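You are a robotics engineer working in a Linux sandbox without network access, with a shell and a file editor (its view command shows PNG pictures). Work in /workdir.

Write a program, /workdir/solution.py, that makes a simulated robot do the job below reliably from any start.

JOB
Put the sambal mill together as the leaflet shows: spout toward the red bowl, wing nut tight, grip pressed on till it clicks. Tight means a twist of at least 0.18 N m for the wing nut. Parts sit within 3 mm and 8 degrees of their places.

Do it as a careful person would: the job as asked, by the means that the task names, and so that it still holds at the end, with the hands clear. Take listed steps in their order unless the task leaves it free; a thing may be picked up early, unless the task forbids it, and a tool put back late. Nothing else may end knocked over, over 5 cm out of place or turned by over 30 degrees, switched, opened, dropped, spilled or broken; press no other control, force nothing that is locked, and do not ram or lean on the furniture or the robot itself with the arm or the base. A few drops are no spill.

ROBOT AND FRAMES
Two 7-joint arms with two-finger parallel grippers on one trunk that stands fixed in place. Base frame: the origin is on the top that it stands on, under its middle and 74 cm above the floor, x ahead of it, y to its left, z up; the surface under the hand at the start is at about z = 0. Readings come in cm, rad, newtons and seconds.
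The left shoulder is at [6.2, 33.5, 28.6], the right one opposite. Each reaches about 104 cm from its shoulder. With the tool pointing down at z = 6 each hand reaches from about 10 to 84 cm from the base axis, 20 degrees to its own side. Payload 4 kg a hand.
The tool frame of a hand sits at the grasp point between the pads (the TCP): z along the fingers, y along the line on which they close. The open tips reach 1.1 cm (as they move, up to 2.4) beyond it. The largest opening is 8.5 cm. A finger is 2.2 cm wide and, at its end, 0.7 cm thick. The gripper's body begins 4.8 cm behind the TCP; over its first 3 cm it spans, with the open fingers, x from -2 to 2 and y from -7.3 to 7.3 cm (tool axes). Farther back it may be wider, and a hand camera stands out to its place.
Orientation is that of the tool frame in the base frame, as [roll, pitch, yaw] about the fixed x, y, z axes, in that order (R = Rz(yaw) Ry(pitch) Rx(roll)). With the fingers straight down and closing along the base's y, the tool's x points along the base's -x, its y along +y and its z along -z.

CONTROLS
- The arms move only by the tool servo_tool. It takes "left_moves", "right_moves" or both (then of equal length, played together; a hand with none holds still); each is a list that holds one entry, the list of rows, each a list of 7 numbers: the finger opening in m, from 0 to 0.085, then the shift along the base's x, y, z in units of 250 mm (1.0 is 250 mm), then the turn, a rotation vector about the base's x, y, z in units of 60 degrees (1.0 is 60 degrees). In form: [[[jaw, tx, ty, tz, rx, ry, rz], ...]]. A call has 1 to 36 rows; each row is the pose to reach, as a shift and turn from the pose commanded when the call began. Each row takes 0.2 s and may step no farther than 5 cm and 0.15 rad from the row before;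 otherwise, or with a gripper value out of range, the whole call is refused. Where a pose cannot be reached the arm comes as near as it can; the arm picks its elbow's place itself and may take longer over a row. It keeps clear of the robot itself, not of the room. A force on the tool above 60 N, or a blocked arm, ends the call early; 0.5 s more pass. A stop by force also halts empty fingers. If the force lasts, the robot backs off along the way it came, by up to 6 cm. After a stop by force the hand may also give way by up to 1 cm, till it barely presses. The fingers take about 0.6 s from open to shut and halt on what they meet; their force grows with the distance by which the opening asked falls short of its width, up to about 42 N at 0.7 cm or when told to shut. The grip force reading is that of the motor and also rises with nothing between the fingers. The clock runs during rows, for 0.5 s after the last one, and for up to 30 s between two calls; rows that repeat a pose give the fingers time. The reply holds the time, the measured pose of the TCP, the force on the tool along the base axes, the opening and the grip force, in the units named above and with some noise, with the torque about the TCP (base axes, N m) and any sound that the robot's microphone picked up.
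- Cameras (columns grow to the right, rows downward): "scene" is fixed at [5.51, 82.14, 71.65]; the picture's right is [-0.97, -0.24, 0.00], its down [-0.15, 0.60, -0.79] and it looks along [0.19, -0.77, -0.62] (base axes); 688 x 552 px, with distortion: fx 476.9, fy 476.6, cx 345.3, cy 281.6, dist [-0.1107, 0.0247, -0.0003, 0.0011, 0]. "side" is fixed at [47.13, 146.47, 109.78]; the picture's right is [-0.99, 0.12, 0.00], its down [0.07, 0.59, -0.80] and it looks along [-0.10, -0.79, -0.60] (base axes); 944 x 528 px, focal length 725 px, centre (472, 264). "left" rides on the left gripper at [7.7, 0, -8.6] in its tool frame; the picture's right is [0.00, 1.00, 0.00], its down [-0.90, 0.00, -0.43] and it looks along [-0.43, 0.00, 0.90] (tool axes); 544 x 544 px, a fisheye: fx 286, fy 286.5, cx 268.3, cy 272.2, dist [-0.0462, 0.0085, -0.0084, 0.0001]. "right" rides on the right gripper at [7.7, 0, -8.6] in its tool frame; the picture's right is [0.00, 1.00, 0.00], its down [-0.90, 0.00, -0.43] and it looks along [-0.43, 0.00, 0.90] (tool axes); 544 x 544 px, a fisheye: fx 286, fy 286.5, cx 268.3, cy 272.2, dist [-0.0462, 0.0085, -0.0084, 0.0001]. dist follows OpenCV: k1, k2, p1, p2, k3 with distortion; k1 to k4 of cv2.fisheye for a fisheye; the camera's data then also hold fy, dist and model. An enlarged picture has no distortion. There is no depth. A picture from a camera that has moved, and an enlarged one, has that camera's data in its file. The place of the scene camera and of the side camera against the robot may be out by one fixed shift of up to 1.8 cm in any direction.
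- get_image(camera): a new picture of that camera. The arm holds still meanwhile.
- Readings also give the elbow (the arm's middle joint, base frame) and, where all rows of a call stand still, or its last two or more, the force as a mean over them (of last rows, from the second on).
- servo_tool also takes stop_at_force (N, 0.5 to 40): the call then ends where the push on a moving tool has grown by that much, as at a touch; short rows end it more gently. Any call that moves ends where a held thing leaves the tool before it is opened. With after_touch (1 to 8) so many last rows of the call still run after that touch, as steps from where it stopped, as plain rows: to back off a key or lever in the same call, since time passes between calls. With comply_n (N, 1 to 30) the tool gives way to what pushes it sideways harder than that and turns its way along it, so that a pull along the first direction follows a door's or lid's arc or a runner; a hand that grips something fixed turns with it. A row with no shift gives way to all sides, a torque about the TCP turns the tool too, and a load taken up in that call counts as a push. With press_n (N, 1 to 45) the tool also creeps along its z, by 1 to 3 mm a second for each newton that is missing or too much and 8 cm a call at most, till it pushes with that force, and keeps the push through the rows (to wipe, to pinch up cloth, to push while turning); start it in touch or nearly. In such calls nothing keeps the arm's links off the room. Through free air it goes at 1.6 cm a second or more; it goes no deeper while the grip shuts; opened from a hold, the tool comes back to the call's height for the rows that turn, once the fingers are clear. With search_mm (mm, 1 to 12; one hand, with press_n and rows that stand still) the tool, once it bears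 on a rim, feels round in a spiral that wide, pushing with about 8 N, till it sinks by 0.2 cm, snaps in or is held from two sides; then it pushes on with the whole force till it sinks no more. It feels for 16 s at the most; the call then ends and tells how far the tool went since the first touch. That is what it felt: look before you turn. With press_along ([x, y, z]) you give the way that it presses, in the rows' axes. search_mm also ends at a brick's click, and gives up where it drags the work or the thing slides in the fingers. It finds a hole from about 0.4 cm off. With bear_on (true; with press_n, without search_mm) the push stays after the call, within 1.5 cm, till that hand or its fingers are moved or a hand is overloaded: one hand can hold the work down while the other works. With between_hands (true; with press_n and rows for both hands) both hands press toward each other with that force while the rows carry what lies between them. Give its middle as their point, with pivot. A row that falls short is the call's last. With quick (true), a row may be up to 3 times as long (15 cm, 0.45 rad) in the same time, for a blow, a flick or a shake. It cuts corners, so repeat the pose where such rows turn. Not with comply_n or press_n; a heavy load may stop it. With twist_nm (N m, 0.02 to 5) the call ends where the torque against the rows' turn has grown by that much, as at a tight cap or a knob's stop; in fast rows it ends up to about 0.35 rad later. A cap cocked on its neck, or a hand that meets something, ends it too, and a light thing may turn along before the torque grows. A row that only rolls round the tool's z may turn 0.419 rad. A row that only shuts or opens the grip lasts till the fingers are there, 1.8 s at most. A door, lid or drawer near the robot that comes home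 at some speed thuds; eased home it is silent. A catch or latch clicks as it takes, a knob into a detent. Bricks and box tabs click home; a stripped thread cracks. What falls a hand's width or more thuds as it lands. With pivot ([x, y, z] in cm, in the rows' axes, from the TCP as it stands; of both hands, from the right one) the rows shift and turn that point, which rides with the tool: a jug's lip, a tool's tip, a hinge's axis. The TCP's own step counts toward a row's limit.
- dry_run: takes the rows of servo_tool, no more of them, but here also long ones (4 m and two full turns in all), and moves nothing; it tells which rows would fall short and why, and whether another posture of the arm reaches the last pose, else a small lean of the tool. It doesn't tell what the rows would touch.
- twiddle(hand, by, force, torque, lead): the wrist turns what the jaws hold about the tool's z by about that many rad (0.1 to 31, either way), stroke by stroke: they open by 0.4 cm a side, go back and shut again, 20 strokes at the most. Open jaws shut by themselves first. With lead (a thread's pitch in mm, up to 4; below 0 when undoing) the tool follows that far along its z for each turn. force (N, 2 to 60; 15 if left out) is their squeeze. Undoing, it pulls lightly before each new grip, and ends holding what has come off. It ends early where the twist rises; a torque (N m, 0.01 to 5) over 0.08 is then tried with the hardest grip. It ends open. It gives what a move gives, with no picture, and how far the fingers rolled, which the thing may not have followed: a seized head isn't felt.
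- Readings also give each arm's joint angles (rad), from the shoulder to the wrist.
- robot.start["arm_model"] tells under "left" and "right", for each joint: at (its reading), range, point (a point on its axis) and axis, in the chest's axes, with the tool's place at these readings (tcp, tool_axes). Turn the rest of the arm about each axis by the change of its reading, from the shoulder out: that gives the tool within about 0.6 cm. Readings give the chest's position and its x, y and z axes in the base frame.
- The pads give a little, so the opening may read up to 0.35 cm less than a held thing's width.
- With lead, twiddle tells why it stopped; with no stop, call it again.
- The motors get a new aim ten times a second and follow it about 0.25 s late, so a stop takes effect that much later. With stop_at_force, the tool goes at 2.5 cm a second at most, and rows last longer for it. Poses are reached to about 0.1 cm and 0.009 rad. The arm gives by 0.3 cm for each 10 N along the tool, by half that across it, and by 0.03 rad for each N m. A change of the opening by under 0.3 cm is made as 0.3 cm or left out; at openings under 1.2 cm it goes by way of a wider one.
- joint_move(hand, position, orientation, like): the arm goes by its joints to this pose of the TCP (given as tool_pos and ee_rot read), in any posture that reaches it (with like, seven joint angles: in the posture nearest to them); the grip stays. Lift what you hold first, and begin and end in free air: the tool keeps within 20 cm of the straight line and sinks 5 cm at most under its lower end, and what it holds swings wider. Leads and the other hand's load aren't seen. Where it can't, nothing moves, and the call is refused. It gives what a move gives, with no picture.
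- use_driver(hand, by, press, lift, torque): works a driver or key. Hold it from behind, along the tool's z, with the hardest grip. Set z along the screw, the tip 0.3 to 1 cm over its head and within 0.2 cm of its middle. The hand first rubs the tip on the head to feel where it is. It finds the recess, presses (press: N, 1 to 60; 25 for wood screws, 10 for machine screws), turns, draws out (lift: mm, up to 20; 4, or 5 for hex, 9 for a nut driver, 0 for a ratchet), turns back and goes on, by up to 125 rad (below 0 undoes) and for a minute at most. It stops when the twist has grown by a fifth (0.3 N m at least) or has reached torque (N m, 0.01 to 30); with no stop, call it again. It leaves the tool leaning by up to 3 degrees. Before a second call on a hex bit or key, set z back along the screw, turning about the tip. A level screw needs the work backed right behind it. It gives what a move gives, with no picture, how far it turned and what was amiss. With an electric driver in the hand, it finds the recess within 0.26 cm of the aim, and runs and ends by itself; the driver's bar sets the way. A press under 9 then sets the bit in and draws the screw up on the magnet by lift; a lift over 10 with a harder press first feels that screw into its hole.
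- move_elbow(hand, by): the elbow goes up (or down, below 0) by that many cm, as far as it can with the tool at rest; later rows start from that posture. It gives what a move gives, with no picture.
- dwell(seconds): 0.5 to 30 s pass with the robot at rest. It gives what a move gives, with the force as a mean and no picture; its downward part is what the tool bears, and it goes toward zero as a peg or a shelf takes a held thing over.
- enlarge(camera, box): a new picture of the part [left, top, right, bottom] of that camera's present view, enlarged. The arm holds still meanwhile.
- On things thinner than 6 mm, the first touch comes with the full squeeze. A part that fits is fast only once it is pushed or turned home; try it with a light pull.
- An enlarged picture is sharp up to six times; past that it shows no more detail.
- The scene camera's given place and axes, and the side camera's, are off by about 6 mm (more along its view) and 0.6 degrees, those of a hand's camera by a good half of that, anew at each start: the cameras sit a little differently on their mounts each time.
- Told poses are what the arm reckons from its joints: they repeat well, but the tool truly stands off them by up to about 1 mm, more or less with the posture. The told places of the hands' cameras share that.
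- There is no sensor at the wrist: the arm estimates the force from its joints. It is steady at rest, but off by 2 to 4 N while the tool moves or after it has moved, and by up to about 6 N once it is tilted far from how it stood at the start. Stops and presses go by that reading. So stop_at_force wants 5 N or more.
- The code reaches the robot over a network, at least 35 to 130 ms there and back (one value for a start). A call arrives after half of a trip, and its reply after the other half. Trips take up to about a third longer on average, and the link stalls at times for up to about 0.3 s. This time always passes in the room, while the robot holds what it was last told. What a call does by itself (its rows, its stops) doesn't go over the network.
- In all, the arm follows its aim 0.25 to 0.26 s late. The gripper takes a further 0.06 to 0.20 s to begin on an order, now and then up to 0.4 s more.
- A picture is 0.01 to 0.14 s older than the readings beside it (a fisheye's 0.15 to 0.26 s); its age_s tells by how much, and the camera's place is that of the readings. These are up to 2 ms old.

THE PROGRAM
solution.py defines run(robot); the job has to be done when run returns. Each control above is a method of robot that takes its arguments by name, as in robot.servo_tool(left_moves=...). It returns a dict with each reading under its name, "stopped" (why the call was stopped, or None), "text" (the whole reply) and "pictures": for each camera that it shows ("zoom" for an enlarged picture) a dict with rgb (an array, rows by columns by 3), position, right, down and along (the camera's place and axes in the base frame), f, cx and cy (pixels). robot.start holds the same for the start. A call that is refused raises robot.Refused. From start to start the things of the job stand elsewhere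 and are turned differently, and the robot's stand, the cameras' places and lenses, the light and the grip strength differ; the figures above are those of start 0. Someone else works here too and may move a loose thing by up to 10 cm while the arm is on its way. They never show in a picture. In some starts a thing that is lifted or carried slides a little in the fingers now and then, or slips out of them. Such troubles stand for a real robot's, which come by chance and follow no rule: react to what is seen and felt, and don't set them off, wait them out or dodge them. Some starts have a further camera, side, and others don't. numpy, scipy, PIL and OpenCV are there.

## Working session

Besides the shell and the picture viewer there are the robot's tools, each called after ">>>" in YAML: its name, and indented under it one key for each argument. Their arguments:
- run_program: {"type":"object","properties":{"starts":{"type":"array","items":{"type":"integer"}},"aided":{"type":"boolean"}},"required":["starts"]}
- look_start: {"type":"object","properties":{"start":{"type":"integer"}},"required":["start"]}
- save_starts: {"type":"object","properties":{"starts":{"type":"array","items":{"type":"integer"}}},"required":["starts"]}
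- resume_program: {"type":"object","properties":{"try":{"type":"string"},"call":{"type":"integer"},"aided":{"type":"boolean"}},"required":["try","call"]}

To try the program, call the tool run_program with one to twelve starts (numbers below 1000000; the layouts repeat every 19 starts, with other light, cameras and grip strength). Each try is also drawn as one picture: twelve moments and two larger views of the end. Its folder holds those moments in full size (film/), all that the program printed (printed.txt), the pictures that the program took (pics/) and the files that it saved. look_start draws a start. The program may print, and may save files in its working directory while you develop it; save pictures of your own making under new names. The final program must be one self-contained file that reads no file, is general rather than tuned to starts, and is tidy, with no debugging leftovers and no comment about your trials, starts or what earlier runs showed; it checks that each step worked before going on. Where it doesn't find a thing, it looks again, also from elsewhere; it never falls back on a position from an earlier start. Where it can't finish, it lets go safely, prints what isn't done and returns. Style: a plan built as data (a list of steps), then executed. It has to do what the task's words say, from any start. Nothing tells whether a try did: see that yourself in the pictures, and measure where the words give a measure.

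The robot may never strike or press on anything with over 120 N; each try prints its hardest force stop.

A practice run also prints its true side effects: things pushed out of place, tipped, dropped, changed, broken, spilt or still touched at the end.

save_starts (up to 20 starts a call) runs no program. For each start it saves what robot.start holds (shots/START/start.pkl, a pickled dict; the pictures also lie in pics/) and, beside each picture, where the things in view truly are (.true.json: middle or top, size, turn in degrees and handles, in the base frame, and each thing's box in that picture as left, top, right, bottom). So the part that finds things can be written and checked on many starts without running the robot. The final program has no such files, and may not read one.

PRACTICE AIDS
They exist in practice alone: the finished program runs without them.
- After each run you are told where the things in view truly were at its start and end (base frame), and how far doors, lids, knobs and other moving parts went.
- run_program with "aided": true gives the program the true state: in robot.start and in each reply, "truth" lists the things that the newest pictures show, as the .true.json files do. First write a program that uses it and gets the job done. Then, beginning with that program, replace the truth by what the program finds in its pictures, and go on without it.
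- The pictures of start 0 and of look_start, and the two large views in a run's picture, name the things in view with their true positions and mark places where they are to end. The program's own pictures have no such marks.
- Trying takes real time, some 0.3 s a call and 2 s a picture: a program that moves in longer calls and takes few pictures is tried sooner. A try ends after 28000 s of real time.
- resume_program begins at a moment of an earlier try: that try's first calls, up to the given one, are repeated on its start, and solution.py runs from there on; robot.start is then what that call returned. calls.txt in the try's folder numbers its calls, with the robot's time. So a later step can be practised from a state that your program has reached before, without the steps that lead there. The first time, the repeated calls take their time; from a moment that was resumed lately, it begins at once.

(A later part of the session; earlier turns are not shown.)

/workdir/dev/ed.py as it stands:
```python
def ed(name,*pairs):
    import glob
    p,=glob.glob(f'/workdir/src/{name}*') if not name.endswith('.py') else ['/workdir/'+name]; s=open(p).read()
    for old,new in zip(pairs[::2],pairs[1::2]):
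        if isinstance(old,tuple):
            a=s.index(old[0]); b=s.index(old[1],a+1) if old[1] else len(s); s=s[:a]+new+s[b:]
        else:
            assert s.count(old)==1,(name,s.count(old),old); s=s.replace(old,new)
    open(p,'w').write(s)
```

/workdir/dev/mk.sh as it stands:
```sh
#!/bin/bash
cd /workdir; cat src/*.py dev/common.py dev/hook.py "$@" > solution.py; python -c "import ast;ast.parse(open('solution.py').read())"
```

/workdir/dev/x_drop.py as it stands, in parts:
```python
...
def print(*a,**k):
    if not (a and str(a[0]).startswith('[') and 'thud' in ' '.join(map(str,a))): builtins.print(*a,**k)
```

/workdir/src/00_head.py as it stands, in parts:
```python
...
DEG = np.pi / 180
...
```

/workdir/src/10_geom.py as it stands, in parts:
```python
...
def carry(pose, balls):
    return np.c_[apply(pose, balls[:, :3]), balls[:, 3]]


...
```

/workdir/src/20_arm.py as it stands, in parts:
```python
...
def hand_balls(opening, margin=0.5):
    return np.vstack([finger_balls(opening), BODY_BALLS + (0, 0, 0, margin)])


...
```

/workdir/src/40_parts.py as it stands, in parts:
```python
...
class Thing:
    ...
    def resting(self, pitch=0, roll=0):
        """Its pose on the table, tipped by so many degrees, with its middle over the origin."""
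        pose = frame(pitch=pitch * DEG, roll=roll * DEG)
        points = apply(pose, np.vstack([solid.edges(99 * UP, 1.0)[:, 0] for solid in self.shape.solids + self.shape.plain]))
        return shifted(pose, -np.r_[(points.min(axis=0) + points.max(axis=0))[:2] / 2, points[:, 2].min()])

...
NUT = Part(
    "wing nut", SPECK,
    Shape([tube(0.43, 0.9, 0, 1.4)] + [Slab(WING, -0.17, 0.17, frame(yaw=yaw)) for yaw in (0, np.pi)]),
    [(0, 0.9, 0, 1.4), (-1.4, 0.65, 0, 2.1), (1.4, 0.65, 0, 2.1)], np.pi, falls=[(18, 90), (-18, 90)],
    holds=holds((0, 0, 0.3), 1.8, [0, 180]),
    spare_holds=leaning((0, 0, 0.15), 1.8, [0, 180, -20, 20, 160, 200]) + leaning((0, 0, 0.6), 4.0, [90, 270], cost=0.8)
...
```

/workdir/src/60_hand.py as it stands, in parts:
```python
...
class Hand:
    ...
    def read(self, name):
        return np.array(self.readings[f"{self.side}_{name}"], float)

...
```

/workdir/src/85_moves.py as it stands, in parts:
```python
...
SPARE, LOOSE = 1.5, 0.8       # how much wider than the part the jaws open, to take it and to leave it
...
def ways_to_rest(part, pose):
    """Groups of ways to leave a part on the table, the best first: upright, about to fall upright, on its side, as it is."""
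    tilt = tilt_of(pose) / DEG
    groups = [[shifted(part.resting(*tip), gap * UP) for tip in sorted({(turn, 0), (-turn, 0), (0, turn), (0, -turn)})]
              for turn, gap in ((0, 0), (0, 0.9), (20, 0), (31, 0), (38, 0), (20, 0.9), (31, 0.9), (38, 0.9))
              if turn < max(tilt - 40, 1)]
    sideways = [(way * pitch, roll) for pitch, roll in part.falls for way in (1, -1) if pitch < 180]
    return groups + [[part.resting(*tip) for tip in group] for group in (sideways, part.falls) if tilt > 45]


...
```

```bash
cd /workdir; cat src/90_steps.py; cat dev/x_drop.py; cat dev/h_log.py; cat dev/t_fall.py
```

```text
# ---------------------------------------------------------------- putting parts on the mill

HOVER = 3.0
BOSS_TOP = 8.05
DOWN = [0, 0, -1]


@dataclass
class Seat:
    """Where a part belongs."""
    part: Part
    place: np.ndarray            # in the frame of the base
    base: Thing = MILL           # any other than the mill is free to turn on the spindle
    post: Thing = MILL           # what it slides onto
    top: float = SPINDLE_TOP     # the post's height in its own frame
    swing: float = 0.0           # how far it may have to be turned on the post; it then goes on at any angle
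    drop: float = 0.0            # how far above its place the fingers have to leave it


def post_watcher(cell, hand, goal, top, swing):
    """Bring the other hand's camera to where it sees the held part and the post from the side."""
    mouth = np.r_[goal[:2, 3], top]
    focus = np.vstack([along(mouth - 1.2 * UP, mouth, 16)] + ([apply(hand.load, hand.part.outline())] if hand.part else []))
    tools = viewpoints(mouth + UP, AROUND, (18, 32), (28, 38, 50), (-12, -25))
    eyes = (tools @ MOUNT)[:, :3, 3]
    blockers = np.vstack([hand.arm.balls(hand.joints, hand.width), TRUNK_BALLS])
    seen = np.array([in_sight(eye, focus, blockers).mean() for eye in eyes])
    across = np.cross(*(unit((eye - mouth) * (1, 1, 0)) for eye in (eyes, (hand.pose @ MOUNT)[:3, 3])))
    merits = 5 * seen * np.linalg.norm(across, axis=1) - np.linalg.norm(eyes - mouth, axis=1) / 25
    seated = [goal @ frame(yaw=turn) @ inverse(hand.held) for turn in {0, swing / 2, swing} if hand.part]
    needed = [obstacle for tool in seated for back in (0, BACK_OFF)
              for obstacle in hand.arm.obstacles(hand.arm.joints(backed(tool, back)))]
    hand.other.set_jaw(OPEN)
    cell.take_view(hand.other, tools, merits, needed)


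def both_views(hand, points):
    return [one.look(points) for one in (hand, hand.other)]


def measure(cell, hand, seat, mouth, slid=False):
    """Measure with both cameras how the part sits in the fingers, against the post in the same pictures."""
    part, guess = hand.part, hand.load
    views = both_views(hand, np.vstack([apply(guess, part.outline()), mouth + 1.5 * np.vstack([np.eye(3), -np.eye(3)])]))
    screens = [(thing.shape, cell.places[thing]) for thing in cell.mounted]

    def fitted(guess, slack):
        doubt = slack * np.array([1, 1, 1, 0.15, 0.15, 0.15 * bool(part.period)])
        return refine(part.shape, guess, views, doubt, slack, screens, (0.08, 0.08, 0.08, 0, 0, 0),
                      (seat.post.shape, cell.places[seat.post]))

    fit = fitted(guess, 0.35)
    if slid or fit.support < SURE:
        pads, home = hand.pose[:3, [0, 2, 1]].T, apply(hand.pose, fingertip(hand.span) * UP - UP)
        widest, reach, steps, tried = (24, 1.2, 8, 1) if fit.support > SURE else (72, 2.6, 13, 3)
        found = [search(part.shape, nudged(frame(home), np.r_[0, 0, 0, turn * DEG * pads[2]]) @ shifted(guess, -home),
                        views, reach, steps=steps, screens=screens, plane=pads) for turn in range(-widest, widest + 1, 6)]
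        fits = [fitted(pose, 0.5) for pose, _ in sorted(found, key=lambda one: one[1])[-tried:]]
        fit = max(fit, *fits, key=lambda fit: fit.support)
    if fit.support < SURE:
        fit = max(fit, fitted(fitted(fit.pose, 1.2).pose, 0.35), key=lambda fit: fit.support)
    if fit.support < SURE:
        hand.doubtful = True
        raise Trouble(f"the {part.name} is not to be seen where the fingers should hold it")
    hand.held = inverse(hand.pose) @ fit.pose


def follow_base(cell, hand, seat, goal):
    """Measure how the seat's base stands turned on the spindle; give the goal turned with it."""
    base, place = seat.base, cell.places[seat.base]
    if base is MILL:
        return goal
    views, screens = both_views(hand, apply(place, base.outline()[-32:] * 1.15)), cell.screens(base)
    guess = search(base.shape, place, views, 0.2, np.arange(-30, 30, 2) * DEG, 2, screens)[0]
    fit = refine(base.shape, guess, views, (0.1, 0.1, 0.1, 0, 0, 0.1), 0.3, screens, (0.08, 0.08, 0.08, 0, 0, 0))
    cell.places[base] = place @ frame(yaw=wrap(yaw_of(fit.pose) - yaw_of(place), base.period))
    return cell.places[base] @ inverse(place) @ goal


def line_up(cell, hand, seat, goal, height):
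    """Bring the held part over its post, just above a height."""
    def rise_to(gap):
        hand.go(shifted(goal, (height + gap - goal[2, 3]) * UP) @ inverse(hand.held), 0.5, stop_at_force=TOUCH + 5)

    rise_to(0.8)
    measure(cell, hand, seat, np.r_[goal[:2, 3], height])
    rise_to(0.35)


def present(cell, seat):
    """Fetch the part and hold it just above its post; give the hand and the part's goal."""
    turns = AROUND if seat.swing else seat.part.turns()
    goals = np.array([cell.places[seat.base] @ seat.place @ frame(seat.drop * UP, turn) for turn in turns])
    top = cell.places[seat.post][2, 3] + seat.top
    rise = top + HOVER - goals[0, 2, 3]
    hand = take(cell, seat.part, goals, rise, seat.swing)
    goal = shifted(hover(cell, hand, goals, rise, cell.mounted, seat.swing), -seat.drop * UP)
    post_watcher(cell, hand, goal, top, seat.swing)
    goal = follow_base(cell, hand, seat, goal)
    as_taken = hand.load
    measure(cell, hand, seat, np.r_[goal[:2, 3], top], slid=True)
    if np.any(np.abs(difference(as_taken, hand.load)) > (0.5,) * 3 + (0.1,) * 3):
        if not can_put(cell, hand, shifted(goal, seat.drop * UP)[None], rise, seat.swing):
            hand.doubtful = True
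            raise Trouble(f"the {seat.part.name} has slid too far in the fingers")
    line_up(cell, hand, seat, goal, top)
    return hand, goal


def press_rows(hand, steps, force, **options):
    """Run rows that shift and turn the held part while it is pressed down; give how far it sank."""
    before = hand.load[2, 3]
    hand.play(steps, press_n=force, press_along=DOWN, **options)
    hand.check_grip()
    return before - hand.load[2, 3]


def feel_in(hand):
    """Feel round for the hole with a part that is caught on an edge; tell whether it sank."""
    return press_rows(hand, np.zeros((2, 6)), 7.0, search_mm=2.5) > 0.4


def twist_in(hand, turns, sink):
    """Press the held part down and turn it by small steps until it has sunk by so much; tell whether it did."""
    before = hand.load[2, 3]
    for turn in turns:
        pivot = [float(v) for v in hand.load[:3, 3] - hand.pose[:3, 3]]
        press_rows(hand, np.arange(1, 4)[:, None] * (0, 0, 0, 0, 0, turn / 3), 5.0, pivot=pivot)
        if hand.load[2, 3] < before - sink:
            return True
    return False


def work_loose(hand, seat, goal):
    """Try to get a part past whatever has stopped it above its seat; tell whether it sank."""
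    height = hand.load[2, 3]
    if seat.swing and abs(height - BOSS_TOP) < 0.3:
        return twist_in(hand, [seat.swing / 14] * 14, 0.35)
    if seat.swing and height < BOSS_TOP:
        return twist_in(hand, np.array([-3, -3, -3, 9, 3]) * DEG, 0.2)
    return feel_in(hand)


def is_seated(place, goal, drop=0.0):
    off = place[:3, 3] - goal[:3, 3]
    return np.hypot(*off[:2]) < 0.4 and -0.35 < off[2] < 0.25 + drop and tilt_of(place) < (8 + 15 * drop) * DEG


def slide_on(cell, seat):
    """Slide a part down its post to its seat."""
    find(cell, seat.part)
    if seat.part in cell.places and is_home(cell, seat, cell.places[seat.part], seat.drop):
        return cell.mounted.append(seat.part)
    hand, goal = present(cell, seat)
    for _ in range(8):
        lower(hand, goal[2, 3] + (seat.drop or -0.2))
        if not is_seated(hand.load, goal, seat.drop) and work_loose(hand, seat, goal):
            continue
        measure(cell, hand, seat, hand.load[:3, 3])
        if not seat.part.period:
            goal = frame(goal[:3, 3], yaw_of(hand.load))
        if is_seated(hand.load, goal, seat.drop):
            return leave(cell, hand, seat, goal)
        height = hand.load[2, 3]
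        hand.shift(0.8 * UP, 0.3)
        goal = follow_base(cell, hand, seat, goal)
        line_up(cell, hand, seat, goal, height)
    raise Trouble(f"the {seat.part.name} does not go down to its seat")


def is_home(cell, seat, place, drop):
    """Whether a part that is left at this place is on its seat, or within drop above it."""
    goal = cell.places[seat.base] @ seat.place
    return is_seated(place, goal, drop + 0.15) and (seat.part is not PAN or abs(wrap(yaw_of(place) - yaw_of(goal))) < 6 * DEG)


def inspect(cell, hand, seat, drop):
    """Check with both cameras, if need be from several places, that the part is on its seat or within drop above it."""
    part, guess = seat.part, cell.places[seat.part]
    goal, screens = cell.places[seat.base] @ seat.place, cell.screens(part)
    for watcher in (None, hand, hand.other, hand):
        if watcher:
            cell.failed.append((watcher.other, watcher.other.joints))
            post_watcher(cell, watcher, goal, goal[2, 3] + part.outline()[:, 2].max(), 0.0)
        views = both_views(hand, apply(guess, part.outline() * 1.2))
        start = search(part.shape, guess, views, 0.2, np.arange(-45, 46, 5) * DEG, 2, screens)[0] if part is NUT else guess
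        fit = refine(part.shape, start, views, (0.3, 0.3, 0.5, 0.05, 0.05, 0.1 * bool(part.period)), 0.6, screens)
        if fit.support > 0.42 and is_home(cell, seat, fit.pose, drop):
            turn = wrap(yaw_of(fit.pose) - yaw_of(goal), part.period or 2 * np.pi)
            cell.places[part] = goal @ frame(np.clip(fit.pose[2, 3] - goal[2, 3], 0, drop) * UP, turn)
            return
        if fit.support > SURE:
            cell.places[part] = fit.pose
            raise Trouble(f"the {part.name} is not on its seat")
    if part not in cell.mounted:
        cell.lose(part)
    raise Trouble(f"the {part.name} is not to be seen on its seat")


def leave(cell, hand, seat, goal):
    let_go(cell, hand, goal)
    inspect(cell, hand, seat, seat.drop)
    cell.mounted.append(seat.part)


# ---------------------------------------------------------------- the wing nut and the grip

THREAD_START, PITCH = 20.3, 0.125
TIGHT = 0.18 + 0.07           # N m, with an allowance for the error of the arm's reading
SNUG = 0.3                    # the rise in that reading at which a stroke ends


def stroke(hand, share, rows, **options):
    """Turn the held nut by a share of half a turn, following its thread; give the share that it went."""
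    before = yaw_of(hand.pose)
    hand.play(np.arange(1, rows + 1)[:, None] * (0, 0, -PITCH / 2, 0, 0, -np.pi) * share / rows, **options)
    return (wrap(before - yaw_of(hand.pose) - np.pi / 2) + np.pi / 2) / np.pi


def regrip(cell, hand):
    """Open the fingers, turn back by half a turn, square up with the spindle, and take the nut again."""
    hand.set_jaw(5.5)
    hand.play(np.arange(1, 23)[:, None] * (0, 0, 0, 0, 0, np.pi / 22))
    square = pointing_down(np.r_[cell.places[MILL][:2, 3], hand.aim[2]], yaw_of(hand.pose))
    if np.any(np.abs(difference(hand.pose, square)) > (0.12, 0.12, 1, 0.012, 0.012, 1)):
        hand.aim = np.r_[hand.pose[:2, 3], hand.aim[2]]
        place = frame(np.r_[square[:2, 3], hand.load[2, 3]], yaw_of(hand.load))
        hand.go(square)
        hand.held = inverse(square) @ place
    hand.set_jaw(hand.span - 1.0)
    hand.check_grip()


def start_nut(cell, seat):
    """Turn the nut onto the thread until a light pull no longer lifts it."""
    hand, _ = present(cell, seat)
    if tilt_of(hand.held) < 175 * DEG or np.hypot(*inverse(hand.held)[:2, 3]) > 0.4:
        hand.doubtful = True
        raise Trouble("the wing nut sits askew in the fingers")
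    for _ in range(3):
        if lower(hand, THREAD_START - 0.3, 0.1) > THREAD_START + 0.25:
            feel_in(hand)
        stroke(hand, 1, 22, press_n=4.0, press_along=DOWN)
        height = hand.load[2, 3]
        hand.shift(0.5 * UP, 0.1, stop_at_force=TOUCH)
        if hand.load[2, 3] < height + 0.25:
            cell.mounted.append(NUT)
            return regrip(cell, hand)
        stroke(hand, -1, 22)
    raise Trouble("the wing nut does not take the thread")


def twist(hand):
    """The mean torque about the vertical, with the arm at rest."""
    return np.mean([hand.call("dwell", seconds=0.5)[f"{hand.side}_moment"][2] for _ in range(6)])


def run_down(cell, hand, seat):
    """Turn the nut by half turns; wherever it resists, turn it a little further and measure the twist that it bears."""
    left = 1.0
    for _ in range(45):
        if left < 0.1:
            regrip(cell, hand)
            left += 1
        far = hand.load[2, 3] > seat.place[2, 3] + 0.3
        left -= stroke(hand, left, int(np.ceil(min(left, 1) * (12 if far else 36))), twist_nm=SNUG)
        if hand.stopped:
            left -= stroke(hand, 0.08, 10)
            loaded = twist(hand)
            hand.set_jaw(hand.span + SPARE)
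            cell.twist = loaded - twist(hand)
            if cell.twist > TIGHT:
                return print(f"The wing nut bears a twist of {cell.twist:.2f} N m.")
            hand.set_jaw(hand.span - 1.0)
    raise Trouble("the wing nut does not get tight")


def tighten_nut(cell, seat):
    """Run the nut down until it is tight, and check that it is on the washer."""
    hand = next((hand for hand in cell.hands if hand.part is NUT), None)
    if cell.twist < TIGHT:
        if not hand:
            transfer = plan_transfer(cell, NUT, NUT.holds, cell.places[NUT][None], HOVER, cell.mounted, seat.swing)
            if not transfer:
                raise Trouble("neither hand can turn the wing nut")
            hand = grasp(cell, NUT, transfer)
        run_down(cell, hand, seat)
        let_go(cell, hand, hand.load)
    inspect(cell, hand or cell.hands[0], seat, 0.0)


def press_grip(cell, seat):
    """Press on the top of the grip with the shut fingertips until it snaps home."""
    top = cell.places[GRIP] @ frame(GRIP.outline()[:, 2].max() * UP)
    pushes = [hold for lean in (0, 18, -18, 32, -32)
              for hold in holds((0, 0, 0), 0.0, ALL_ROUND, lean, aside=1.1 * np.sign(lean), cost=abs(lean) / 20)]
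    tools = top @ np.array([push.tool for push in pushes])
    paths = np.stack([shifted(tools, height * UP) for height in (5, 2, -1)], 1)
    rated = [rate_moves(hand.arm, paths, hand_balls(0.0), [TABLE], cell.surroundings([GRIP]) + [hand.other.arm.column])
             for hand in cell.hands]
    merits = np.array([(merit > 0) * (merit + 2 - [push.cost for push in pushes]) for _, merit in rated])
    if not merits.any():
        raise Trouble("neither hand can press on the grip")
    side, best = np.unravel_index(merits.argmax(), merits.shape)
    hand = cell.hands[side]
    cell.make_room(hand)
    hand.set_jaw(0.0)
    cell.travel(hand, rated[side][0][best])
    hand.go(shifted(tools[best], UP), 1.0, stop_at_force=TOUCH + 2)
    hand.shift(-2.0 * UP, 0.2, stop_at_force=TOUCH)
    for force in (15, 21, 27, 33, 40):
        hand.play(np.zeros((5, 6)), press_n=force, press_along=DOWN)
        snapped = any("snap" in sound or "click" in sound for sound in hand.sounds + hand.other.sounds)
        if snapped:
            break
    hand.shift(6 * UP, 1.0)
    hand.set_jaw(OPEN)
    post_watcher(cell, hand, top, top[2, 3] - 3, 0.0)
    inspect(cell, hand, seat, 0.0)
    if not snapped:
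        raise Trouble("the grip did not click")
# dev: drop parts and recover them
def truth_now(c,part):
    t=DEV['T'].get(part.name); return t and (t['tilt'],t['foot_top_z'][0],np.round(t['centre'][:2]).tolist())
def spacer_test(c):
    part=SPACER; spots=free_spots(c,part,c.places[part][:3,3],[part.resting()])
    set_down(c,pick_up(c,part,plan_transfer(c,part,holds((0,0,.12),2.15,ALL_ROUND),spots,5.,[])),spots)
    for off,z in [(.1,.05),(-.1,.05),(-.3,.05),(.3,.05),(.1,.15),(-.1,.15),(-.3,.15),(0,.0)]:
      for lean in (39,):
        try:
            recover(c); find(c,part); place=c.places[part]
            hs=[h for yaw in ALL_ROUND for h in holds(apply(frame((0,0,z),yaw*DEG),(off,0,0)),2.15,[yaw],lean,aside=1.1)]
            h=grasp(c,part,plan_transfer(c,part,hs,place[None],5.,[])); w=h.width; f=h.read('wrist_force')[2]; lift(c,h)
            v=h.look(apply(h.load,part.outline()*1.5)); t=DEV['T'][part.name]
            print('spacer',off,z,'w',w,h.width,'Fz',f,'err',np.round(np.array(t['centre'])-apply(h.load,.3*UP),2),'tilt',t['tilt'])
            lower(h,.4,1.); lower(h,0.,.1); let_go(c,h,place)
        except Trouble as e: print('spacer',off,z,'T',e)
def drop_test(c,_):
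    key=int(c.places[MILL][0,3]*100); rng=np.random.default_rng(key)
    if SPACER_TEST(c): return spacer_test(c)
    for part in [NUT,GRIP,CRANK,UPPER_BURR,LOWER_BURR,HOPPER]:
        seat={s.seat.part:s.seat for s in FULL[1:]}[part]
        if seat.base is not MILL: seat=Seat(part,frame(17*UP))
        try:
            recover(c); find(c,part); place=c.places[part]
            spots=free_spots(c,part,place[:3,3]*.6+c.places[MILL][:3,3]*.4,[part.resting()]); spots=spots[apply(inverse(c.places[MILL]),spots[:,:3,3])[:,0]>-22]
            tr=plan_transfer(c,part,part.holds,shifted(spots,8*UP),5.,[]) or plan_transfer(c,part,part.spare_holds,shifted(spots,8*UP),5.,[])
            if not tr: print(part.name,'no plan'); continue
            h=pick_up(c,part,tr); hover(c,h,shifted(spots,8*UP),5.,[])
            step=np.r_[rng.normal(0,.6,2),.3,rng.normal(0,.05,3)]; jaw=h.jaw/100
            rows=[[jaw if k<2 else (h.span+.6)/100,*map(float,np.r_[step[:3]/25,step[3:]/(60*DEG)]*k)] for k in range(1,5)]
            h.call('servo_tool',**{h.side+'_moves':[rows]}); h.note_aim(None); h.call('dwell',seconds=3); h.sounds.clear()
        except Trouble as e: print(part.name,'T0',e); continue
        c.robot.get_image(camera='scene'); print('*',part.name,'fell',truth_now(c,part)); log('** FELL',part.name,truth_now(c,part))
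        for k in range(4):
            try:
                recover(c); h,goal=present(c,seat); h.look(); t=DEV['T'][part.name]
                print('  presented',k,'tilt',t['tilt'],'off',np.round(true_pose(t)[:2,3]-c.places[MILL][:2,3],2)); break
            except Trouble as e: print('  T',e); log('  TROUBLE',e); c.failed+=[(h,h.joints) for h in c.hands]
        c.failed.clear()
        try:
            recover(c)
            for h in c.hands:
                if h.part: put_aside(c,h)
        except Trouble as e: print('  T2',e)
FULL=list(PLAN)
PLAN[1:]=[Step('drop',drop_test)]
_set_down=set_down
def set_down(c,h,goals):
    p=h.part; _set_down(c,h,goals); g=c.places.get(p,c.last_seen.get(p)); h.call('dwell',seconds=1); h.look(); log('** SET',p.name,round(tilt_of(g)/DEG),g[:3,3],truth_now(c,p))
    if h.doubtful: print('  set',round(tilt_of(g)/DEG),'->',truth_now(c,p)[0])
SPACER_TEST=lambda c: np.linalg.norm(c.places[PAN][:2,3]-(26.3,28))<3 and abs(c.places[MILL][0,3]-29)<1
_call2=Hand.call
import builtins
def print(*a,**k):
    if not (a and str(a[0]).startswith('[') and 'thud' in ' '.join(map(str,a))): builtins.print(*a,**k)
_match=match
def match(thing,rests,reach,views,screens,plane=np.eye(3)):
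    f=_match(thing,rests,reach,views,screens,plane); DEV.setdefault('m',[]).append((thing,f,views)); return f
_identify=identify
def identify(c,wanted,patch,fallen):
    DEV['m']=[]; old=dict(c.places); t0=time.process_time(); _identify(c,wanted,patch,fallen)
    new=[t for t in c.places if c.places[t] is not old.get(t)]; out=[]
    for t in new:
        tt=DEV['T'].get({'chilli tub':'sealed chilli tub','shallot tub':'sealed shallot tub','red bowl':'sambal bowl'}.get(t.name,t.name)); p=c.places[t]
        if tt and tt['tilt']<5:
            tp=true_pose(tt); e=np.linalg.norm((p-tp)[:3,3]); ey=abs(wrap(yaw_of(p)-yaw_of(tp)-(t in TUBS)*np.pi/2,t.period))/DEG if t.period>2 else 0
            out.append(f'{t.name} err {e:.2f},{ey:.0f}'+' BAD'*bool(e>.5 or ey>6))
        else: out.append(f'{t.name} {p[:3,3]} tilt {tilt_of(p)/DEG:.0f} {tt and (tt["centre"],tt["tilt"])}')
    log(' IDENT',wanted.name,patch.mean(axis=0)[:2].round(0),len(patch),'|',*[f'{t.name.split()[0][:5]}{f.support*100:.0f}' for t,f,_ in DEV['m']],'|',*out,f'{time.process_time()-t0:.0f}s')
    if DEV['m']:
        t,f,v=max([m for m in DEV['m'] if m[0] in new] or DEV['m'],key=lambda m:m[1].support); dump('ident_'+t.name.split()[-1],v,[(t.shape,f.pose)])
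wrap_steps()
_run=run
def run(robot):
    try: _run(Spy(robot))
    except SystemExit: pass
exec(open('/workdir/dev/offline.py').read())
rng=np.random.default_rng(int(sys.argv[1]))
seats=[s.seat for s in PLAN if s.action in (slide_on,start_nut)]
for n in map(int,sys.argv[1:]):
    cell=Cell(FakeRobot(n)); fill_from_truth(cell,truth_of(n))
    for s in seats:
        p=s.part; post=cell.places[s.post]
        goals=np.array([cell.places[s.base]@s.place@frame((0,0,s.drop),yaw=a) for a in (AROUND if s.swing else p.turns())]); rise=post[2,3]+s.top+3-goals[0][2,3]
        home=cell.places[p][:3,3]; res=[]
        for tip in [t for t in p.falls if p not in (SPACER,WASHER)]+[(0,0)]:
            t0=time.time()
            while True:
                at=(home+rng.normal(0,7,3))*(1,1,0); cell.places[p]=frame(at,rng.uniform(0,7))@p.resting(*tip); pts=apply(cell.places[p],p.outline())
                if 0<min(o(pts).min() for o in cell.surroundings([p])+[h.arm.column for h in cell.hands])<1 and apply(inverse(cell.places[MILL]),at)[0]>-33: break
            near=min([(min(o(pts).min() for o in t.obstacles(q)),t.name.split()[-1]) for t,q in cell.places.items() if t is not p]+[(1.,'fix')])[1]; out=[f'{tip[0]},{tip[1]}@{at[0]:.0f},{at[1]:.0f}/{near}']
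            for _ in range(5):
                tr=plan_transfer(cell,p,p.holds,goals,rise,list(cell.mounted),s.swing)
                if tr: out.append('MILL'); break
                pl=cell.places[p]; ch=[*p.holds,*p.spare_holds,*level_holds(p,pl)*bool(tilt_of(pl)>.8)]
                for rests in ways_to_rest(p,pl):
                    spots=free_spots(cell,p,pl[:3,3],rests); tr=plan_transfer(cell,p,ch,spots,5.,[])
                    if tr: break
                if not tr: out.append('STUCK'); break
                g=spots[rate_puts(cell,tr.hand,p,tr.hold,spots,5.,[])[1].argmax()]; tl=tilt_of(g)/DEG
                gap=apply(g,np.vstack([so.edges(99*UP,1.)[:,0] for so in p.shape.solids]))[:,2].min()
                out.append(f'{tl:.0f}{"+"*bool(gap>.3)}({np.arccos(np.clip(-(pl@tr.hold.tool)[2,2],-1,1))/DEG:.0f}>{np.arccos(np.clip(-(g@tr.hold.tool)[2,2],-1,1))/DEG:.0f})')
                cell.places[p]=frame(g[:3,3]*(1,1,0),rng.uniform(0,7))@p.resting(*(min(p.falls,key=lambda t:abs(tilt_of(p.resting(*t))/DEG-tl)) if tl>(38 if p is HOPPER else 50) else (0,0)))
            res.append(' '.join(out)+f' {time.time()-t0:.0f}s')
        if res: print(n,p.name.split()[-1],'|',' | '.join(res),flush=True)
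        cell.places[p]=goals[0]; cell.mounted.append(p)
```

```bash
cd /workdir; cat dev/offline.py | head -60; cat dev/hook.py | head -90; cat dev/rep.py
```

```text
import glob,json,sys
for f in sorted(glob.glob('/workdir/src/*.py')): exec(open(f).read())
exec(open('/workdir/dev/common.py').read())
class FakeRobot:
    class Refused(Exception): pass
    def __init__(s,n): s.start=pickle.load(open(f'/workdir/shots/{n}/start.pkl','rb'))
def truth_of(n):
    T={}
    for f in glob.glob(f'/workdir/shots/{n}/pics/*.true.json'):
        for t in json.load(open(f))['things']: T[t['name']]=t
    T.update(pickle.load(open(f'/workdir/surv/{n%19}.pkl','rb'))['truth'])
    return T
import base64,zlib
def load_state(run,k):
    st=pickle.loads(zlib.decompress(base64.b64decode(open(f'/workdir/runs/{run}/state_{k}.txt').read()))); n=int(run.split('start')[1])
    r=FakeRobot(n%19); r.start.update({k:v for k,v in st['start'].items() if k!='pictures'}); c=Cell(r); fill_from_truth(c,truth_of(n%19)); by={t.name:t for t in PARTS+[MILL,BOWL,PEG_BOARD]}
    c.places={by[k]:v for k,v in st['places'].items()}; c.mounted=[by[k] for k in st['mounted']]
    def swing(h,j,tool=None):
        t=h.arm.posture(j)[2]; h.readings.update({f'{h.side}_joint angles':j,f'{h.side}_tool_pos':t[:3,3],f'{h.side}_ee_rot':Rotation.from_matrix(t[:3,:3]).as_euler('xyz')})
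    Hand.swing=swing
    return c
def survey_set(n):
    d=pickle.load(open(f'/workdir/surv/{n}.pkl','rb')); c=Cell(FakeRobot(n)); views=[]
    for h,f in zip(c.hands,d['fix']): h.lens.fix=f
    for data,right,bl in d['views']:
        v=View(data,c.hands[int(right)].lens,8.5); v.blockers=bl; views.append(v)
    return c,views,d
# ---- dev hook: logging, overlays, truth
import pickle, time, traceback, base64, zlib
LOG=open('log.txt','w'); DEV=dict(n=0,T={},pic=0,cell=None)
def log(*a): print(*a,file=LOG,flush=True)
def fmt(d): return f'{d[:3]} {(d[3:]/DEG).round(1)}'
_call=Hand.call
def call(h,control,**k):
    try: r=_call(h,control,**k)
    except Trouble as e: log('  REFUSED',e); raise
    DEV['n']+=1
    snd=[l.strip() for l in r['text'].split('\n') if 'heard' in l]
    opt={a:(np.round(b,1).tolist() if a!='hand' else '') for a,b in k.items() if a in('press_n','stop_at_force','twist_nm','search_mm')}
    if control!='dwell' or h.part:
        log(f'[{DEV["n"]} {r["clock"]:.0f}s] {h.side[0]} {control[:5]}',opt or '',h.pose[:3,3],('z=%.2f'%h.load[2,3]) if h.part else '','F',h.read('wrist_force').round(1),'Mz',h.read('moment')[2],'w',h.width,h.stopped or '',*snd)
    if 'search_mm' in k: log('     ',r['text'].split('\n')[0][:300])
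    if snd: print(f'[{DEV["n"]}]',*snd)
    return r
Hand.call=call
_view=Hand.view
def view(h,p): return _view(h,p)
class Spy:
    def __init__(s,r): s._r=r; s.start=r.start; s.Refused=r.Refused; DEV['T'].update({t['name']:t for t in r.start.get('truth') or []})
    def __getattr__(s,n):
        f=getattr(s._r,n)
        def g(**k):
            x=f(**k)
            if n in('get_image','enlarge'): DEV['n']+=1
            for t in x.get('truth') or []:
                o=DEV['T'].get(t['name']); c=DEV['cell']
                if o and c and np.linalg.norm(np.subtract(o['centre'],t['centre']))>0.5 and not any(h.part and h.part.name==t['name'] for h in c.hands): log('  TRUTH moved',t['name'],o['centre'],'->',t['centre'],t.get('yaw'))
                DEV['T'][t['name']]=t
            return x
        return g
def dump(tag,views,items,screens=(),fixes=None):
    ims=[]
    for v in views[:3]:
        im=np.clip((v.rgb/255.)**.7*255,0,255).astype(np.uint8).copy()
        for k,(sh,pose) in enumerate(items):
            pts,_=visible_edges(sh,pose,v,max(0.05,9*v.pixel_size(pose[:3,3])),[(t,p) for t,p in list(items)+list(screens) if t is not sh])
            if len(pts):
                for u in v.project(apply(pose,pts),fixes[list(dict.fromkeys(w.lens for w in views)).index(v.lens)] if fixes else None): cv2.circle(im,(int(u[0]*16),int(u[1]*16)),18,((255,255,0),(0,255,255))[k>0],-1,cv2.LINE_AA,4)
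        ims.append(cv2.resize(im,(600,600),interpolation=cv2.INTER_AREA))
    cv2.imwrite(f'ov{DEV["n"]:03d}_{tag}.jpg',np.hstack(ims)[...,::-1],[1,80])
NAMES={id(t.shape):t.name for t in PARTS+TUBS+[MILL,BOWL,PEG_BOARD,LEAFLET]}
_refine=refine
def refine(shape,pose,views,doubt=FLAT,slack=.25,screens=(),camera_doubt=(0,)*6,anchor=None):
    import sys
    f=_refine(shape,pose,views,doubt,slack,screens,camera_doubt,anchor); who=sys._getframe(1).f_code.co_name; name=NAMES.get(id(shape),'?')
    if who in('sight','fitted','follow_base','calibrate','inspect','confirm'):
        log(f'    fit {who} {name}',fmt(difference(pose,f.pose)),'sup %.2f'%f.support,*([x[:3,3] for x in f.fixes] if any(camera_doubt) else []))
        if who!='calibrate' and (who!='sight' or f.support<.6): dump(who+'_'+name.split()[-1],views,[(shape,f.pose)]+([anchor] if anchor else []),screens,f.fixes)
    return f
def save_state(c,tag):
    st=dict(n=DEV['n'],places={t.name:p for t,p in c.places.items()},mounted=[t.name for t in c.mounted],fix=[h.lens.fix for h in c.hands],jaw=[h.jaw for h in c.hands],
      held=[(h.part.name if h.part else None,h.held,h.span) for h in c.hands],T=DEV['T'],start={k:(v if k!='pictures' else {s:{**p,'rgb':p['rgb'][:,:,:0]} for s,p in v.items() if s in('left','right')}) for k,v in c.robot.start.items() if k in('pictures','arm_model','chest position','chest axes')})
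    open(f'state_{tag}.txt','w').write(base64.b64encode(zlib.compress(pickle.dumps(st))).decode()); log('STATE',tag,DEV['n'])
def truth_find(c,part):
    if part not in c.places:
        c.hands[0].look(); c.hands[1].look(); c.robot.get_image(camera='scene'); t=DEV['T'][part.name]; log('  FIND',t); c.places[part]=true_pose(t)
        if t.get('tilt',0)>20: print('DROPPED',t); raise SystemExit
def wrap_steps():
    for k,s in enumerate(PLAN):
        def act(c,seat,f=s.action,s=s,k=k):
            DEV['cell']=c; log('==',s.what,'cpu',round(time.process_time()))
            try: f(c,seat)
            except Trouble as e: log('  TROUBLE',e); raise
            if seat: log('  TRUTH',{a:b for a,b in DEV['T'].get(seat.part.name,{}).items() if a in('centre','foot_top_z','yaw','tilt')})
            save_state(c,k)
        s.action=act
def snap(h):
    h.other.look(apply(h.load,h.part.outline()*1.5)); T=DEV['T']; t=T.get(h.part.name)
    if t: log('   snap',t['foot_top_z'],t['yaw'],'crank',T['crank']['foot_top_z'],T['crank']['yaw'],'washer',T['nylon washer']['foot_top_z'],T['nylon washer']['yaw'])
def dev_tight(c,h):
    log('   TIGHT z',h.load[2,3].round(2))
    if not DEV.get('over'): return
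    y0=yaw_of(h.pose); out=[]; n0=None
    for k in range(22):
        m=np.mean([c.robot.dwell(seconds=.5)[h.side+'_moment'][2] for _ in range(5)])
        h.other.look(apply(h.load,NUT.outline()*1.5)); n=DEV['T']['wing nut']['yaw']; n0=n if n0 is None else n0
        out.append('%.0f/%.0f:%.2f'%(wrap(y0-yaw_of(h.pose))/DEG,wrap(n0-n,360),m))
        if any('crack' in s for s in h.sounds) or abs(m)>1.3: break
        stroke(h,(1 if k<8 else 3)/180,3)
    log('OVER',' '.join(out),h.sounds)
import sys,glob,re
for d in sorted(glob.glob(f'/workdir/runs/{sys.argv[1]}_*'),key=lambda s:int(s.split('start')[1])):
    n=int(d.split('start')[1]); L=open(d+'/log.txt').read().split('\n')
    print(f'-- {n} (layout {n%19})',[l.split('cpu')[-1] for l in L if l.startswith('==')][-1:])
    for l in L:
        if re.search('TROUBLE|BAD|REFUSED|heard: (?!snap)|tilt [1-9]',l) or ('TRUTH moved' in l and len(sys.argv)>2): print('   ',l.strip()[:190])
```

```bash
cd /workdir; cat > dev/t_nutput.py <<'E'
exec(open('/workdir/dev/offline.py').read())
# lowest point of the hand when a lying nut held by its faces is put at a tilt
p=NUT
for tip in p.falls:
    pl=p.resting(*tip)
    hs=[h for h in p.spare_holds if h.width==1.4]
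    for h in hs:
        b=hand_balls(h.width+SPARE); c=carry(pl@h.tool,b); z0=(c[:,2]-c[:,3]).min()
        if z0<0: continue
        out=[]
        for t in (31,35,38,40,42,45):
            best=-9
            for tp in ((t,0),(-t,0),(0,t),(0,-t)):
                g=p.resting(*tp); c=carry(g@h.tool,hand_balls(h.width+LOOSE)); best=max(best,(c[:,2]-c[:,3]).min())
            out.append(round(best,2))
        print(tip,round(np.arccos(-(pl@h.tool)[2,2])/DEG),round(z0,2),out)
E
python dev/t_nutput.py
```

```text
(18, 90) 18 0.98 [np.float64(-0.48), np.float64(-0.31), np.float64(-0.18), np.float64(-0.09), np.float64(-0.01), np.float64(0.12)]
(18, 90) 18 0.98 [np.float64(-0.48), np.float64(-0.31), np.float64(-0.18), np.float64(-0.09), np.float64(-0.01), np.float64(0.12)]
(18, 90) 36 1.12 [np.float64(-0.37), np.float64(-0.19), np.float64(-0.05), np.float64(0.04), np.float64(0.13), np.float64(0.26)]/workdir/dev/t_nutput.py:16: RuntimeWarning: invalid value encountered in arccos
  print(tip,round(np.arccos(-(pl@h.tool)[2,2])/DEG),round(z0,2),out)
Traceback (most recent call last):
  File "/workdir/dev/t_nutput.py", line 16, in <module>
    print(tip,round(np.arccos(-(pl@h.tool)[2,2])/DEG),round(z0,2),out)
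              ~~~~~^^^^^^^^^^^^^^^^^^^^^^^^^^^^^^^^^^
ValueError: cannot convert float NaN to integer
```

```bash
cd /workdir; python - <<'E'
exec(open('/workdir/dev/ed.py').read())
ed('85', "(38, 0), (20, 0.9)", "(38, 0), (38, 0.3), (20, 0.9)")
E
bash dev/mk.sh dev/h_log.py; grep -n "38, 0.3" solution.py; (timeout 550 python dev/t_plan.py 0 1 2 3 4 5 6 7 8 9 > /tmp/p1.txt 2>&1 &  timeout 550 python dev/t_plan.py 10 11 12 13 14 15 16 17 18 > /tmp/p2.txt 2>&1; wait); cut -c1-250 /tmp/p1.txt /tmp/p2.txt | head -60
```

```text
1672:              for turn, gap in ((0, 0), (0, 0.9), (20, 0), (31, 0), (38, 0), (38, 0.3), (20, 0.9), (31, 0.9), (38, 0.9))
0 spout:r19w0.4 lower:l39 brass:r39 upper:l0 hoppe:l30 crank:l0w1.6 nylon:l0 wing:STAGE l32w1.8 crank:r0 (6s)
1 spout:l19w0.4 lower:l39 brass:l39 upper:l0 hoppe:l30 crank:l18w1.6 nylon:l0 wing:STAGE l46w1.8 crank:l18 (6s)
2 spout:l19w0.4 lower:l39 brass:l39 upper:l32 hoppe:l30 crank:r0w1.6 nylon:l0 wing:r0w1.8 crank:r18 (5s)
3 spout:r19w0.4 lower:l39 brass:l39 upper:l0 hoppe:l30 crank:r18w1.6 nylon:l0 wing:r0w1.8 crank:r18 (7s)
4 spout:l19w0.4 lower:r39 brass:l39 upper:r0 hoppe:l30 crank:l0w1.6 nylon:l0 wing:l0w1.8 crank:l18 (6s)
5 spout:l19w0.4 lower:r39 brass:l39 upper:l0 hoppe:l30 crank:l0w1.6 nylon:STAGE l32 wing:r0w1.8 crank:r18 (8s)
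6 spout:r19w0.4 lower:r39 brass:l39 upper:l0 hoppe:l30 crank:STAGE l18w0.8 nylon:l0 wing:STAGE l32w1.8 crank:r0 (7s)
7 spout:l19w0.4 lower:l39 brass:l39 upper:r0 hoppe:l30 crank:l0w1.6 nylon:r0 wing:l0w1.8 crank:l18 (4s)
8 spout:l19w0.4 lower:l39 brass:r39 upper:r0 hoppe:l30 crank:l0w1.6 nylon:l0 wing:STAGE l32w1.8 crank:r0 (6s)
9 spout:l19w0.4 lower:STAGE l0 brass:r39 upper:l32 hoppe:l30 crank:r0w1.6 nylon:r0 wing:STAGE l18w1.8 crank:l0 (8s)
10 spout:l19w0.4 lower:l39 brass:l39 upper:l0 hoppe:l30 crank:l0w1.6 nylon:l0 wing:STAGE r18w1.8 crank:r0 (8s)
11 spout:r19w0.4 lower:STAGE l0 brass:l39 upper:l0 hoppe:r30 crank:r32w1.6 nylon:l0 wing:r0w1.8 crank:r18 (12s)
12 spout:l19w0.4 lower:l39 brass:l39 upper:l0 hoppe:l30 crank:STAGE l18w2.9 nylon:l0 wing:STAGE r18w1.8 crank:r18 (8s)
13 spout:l19w0.4 lower:r39 brass:l39 upper:l0 hoppe:l30 crank:l0w1.6 nylon:l0 wing:STAGE r18w4.0 crank:r0 (7s)
14 spout:r19w0.4 lower:r39 brass:l39 upper:r0 hoppe:l30 crank:l0w1.6 nylon:l0 wing:l0w1.8 crank:l0 (7s)
15 spout:r19w0.4 lower:r39 brass:l39 upper:l0 hoppe:l30 crank:STAGE l18w0.8 nylon:l0 wing:STAGE r18w1.8 crank:l18 (7s)
16 spout:l19w0.4 lower:l39 brass:l39 upper:l0 hoppe:l30 crank:STAGE r46w1.6 nylon:l0 wing:STAGE r18w1.8 crank:r0 (8s)
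17 spout:l19w0.4 lower:r39 brass:l39 upper:l0 hoppe:l30 crank:l18w1.6 nylon:l0 wing:STAGE l46w1.8 crank:r0 (5s)
18 spout:l19w0.4 lower:l39 brass:l39 upper:r0 hoppe:l30 crank:l18w1.6 nylon:r0 wing:STAGE l18w1.8 crank:l0 (5s)
```

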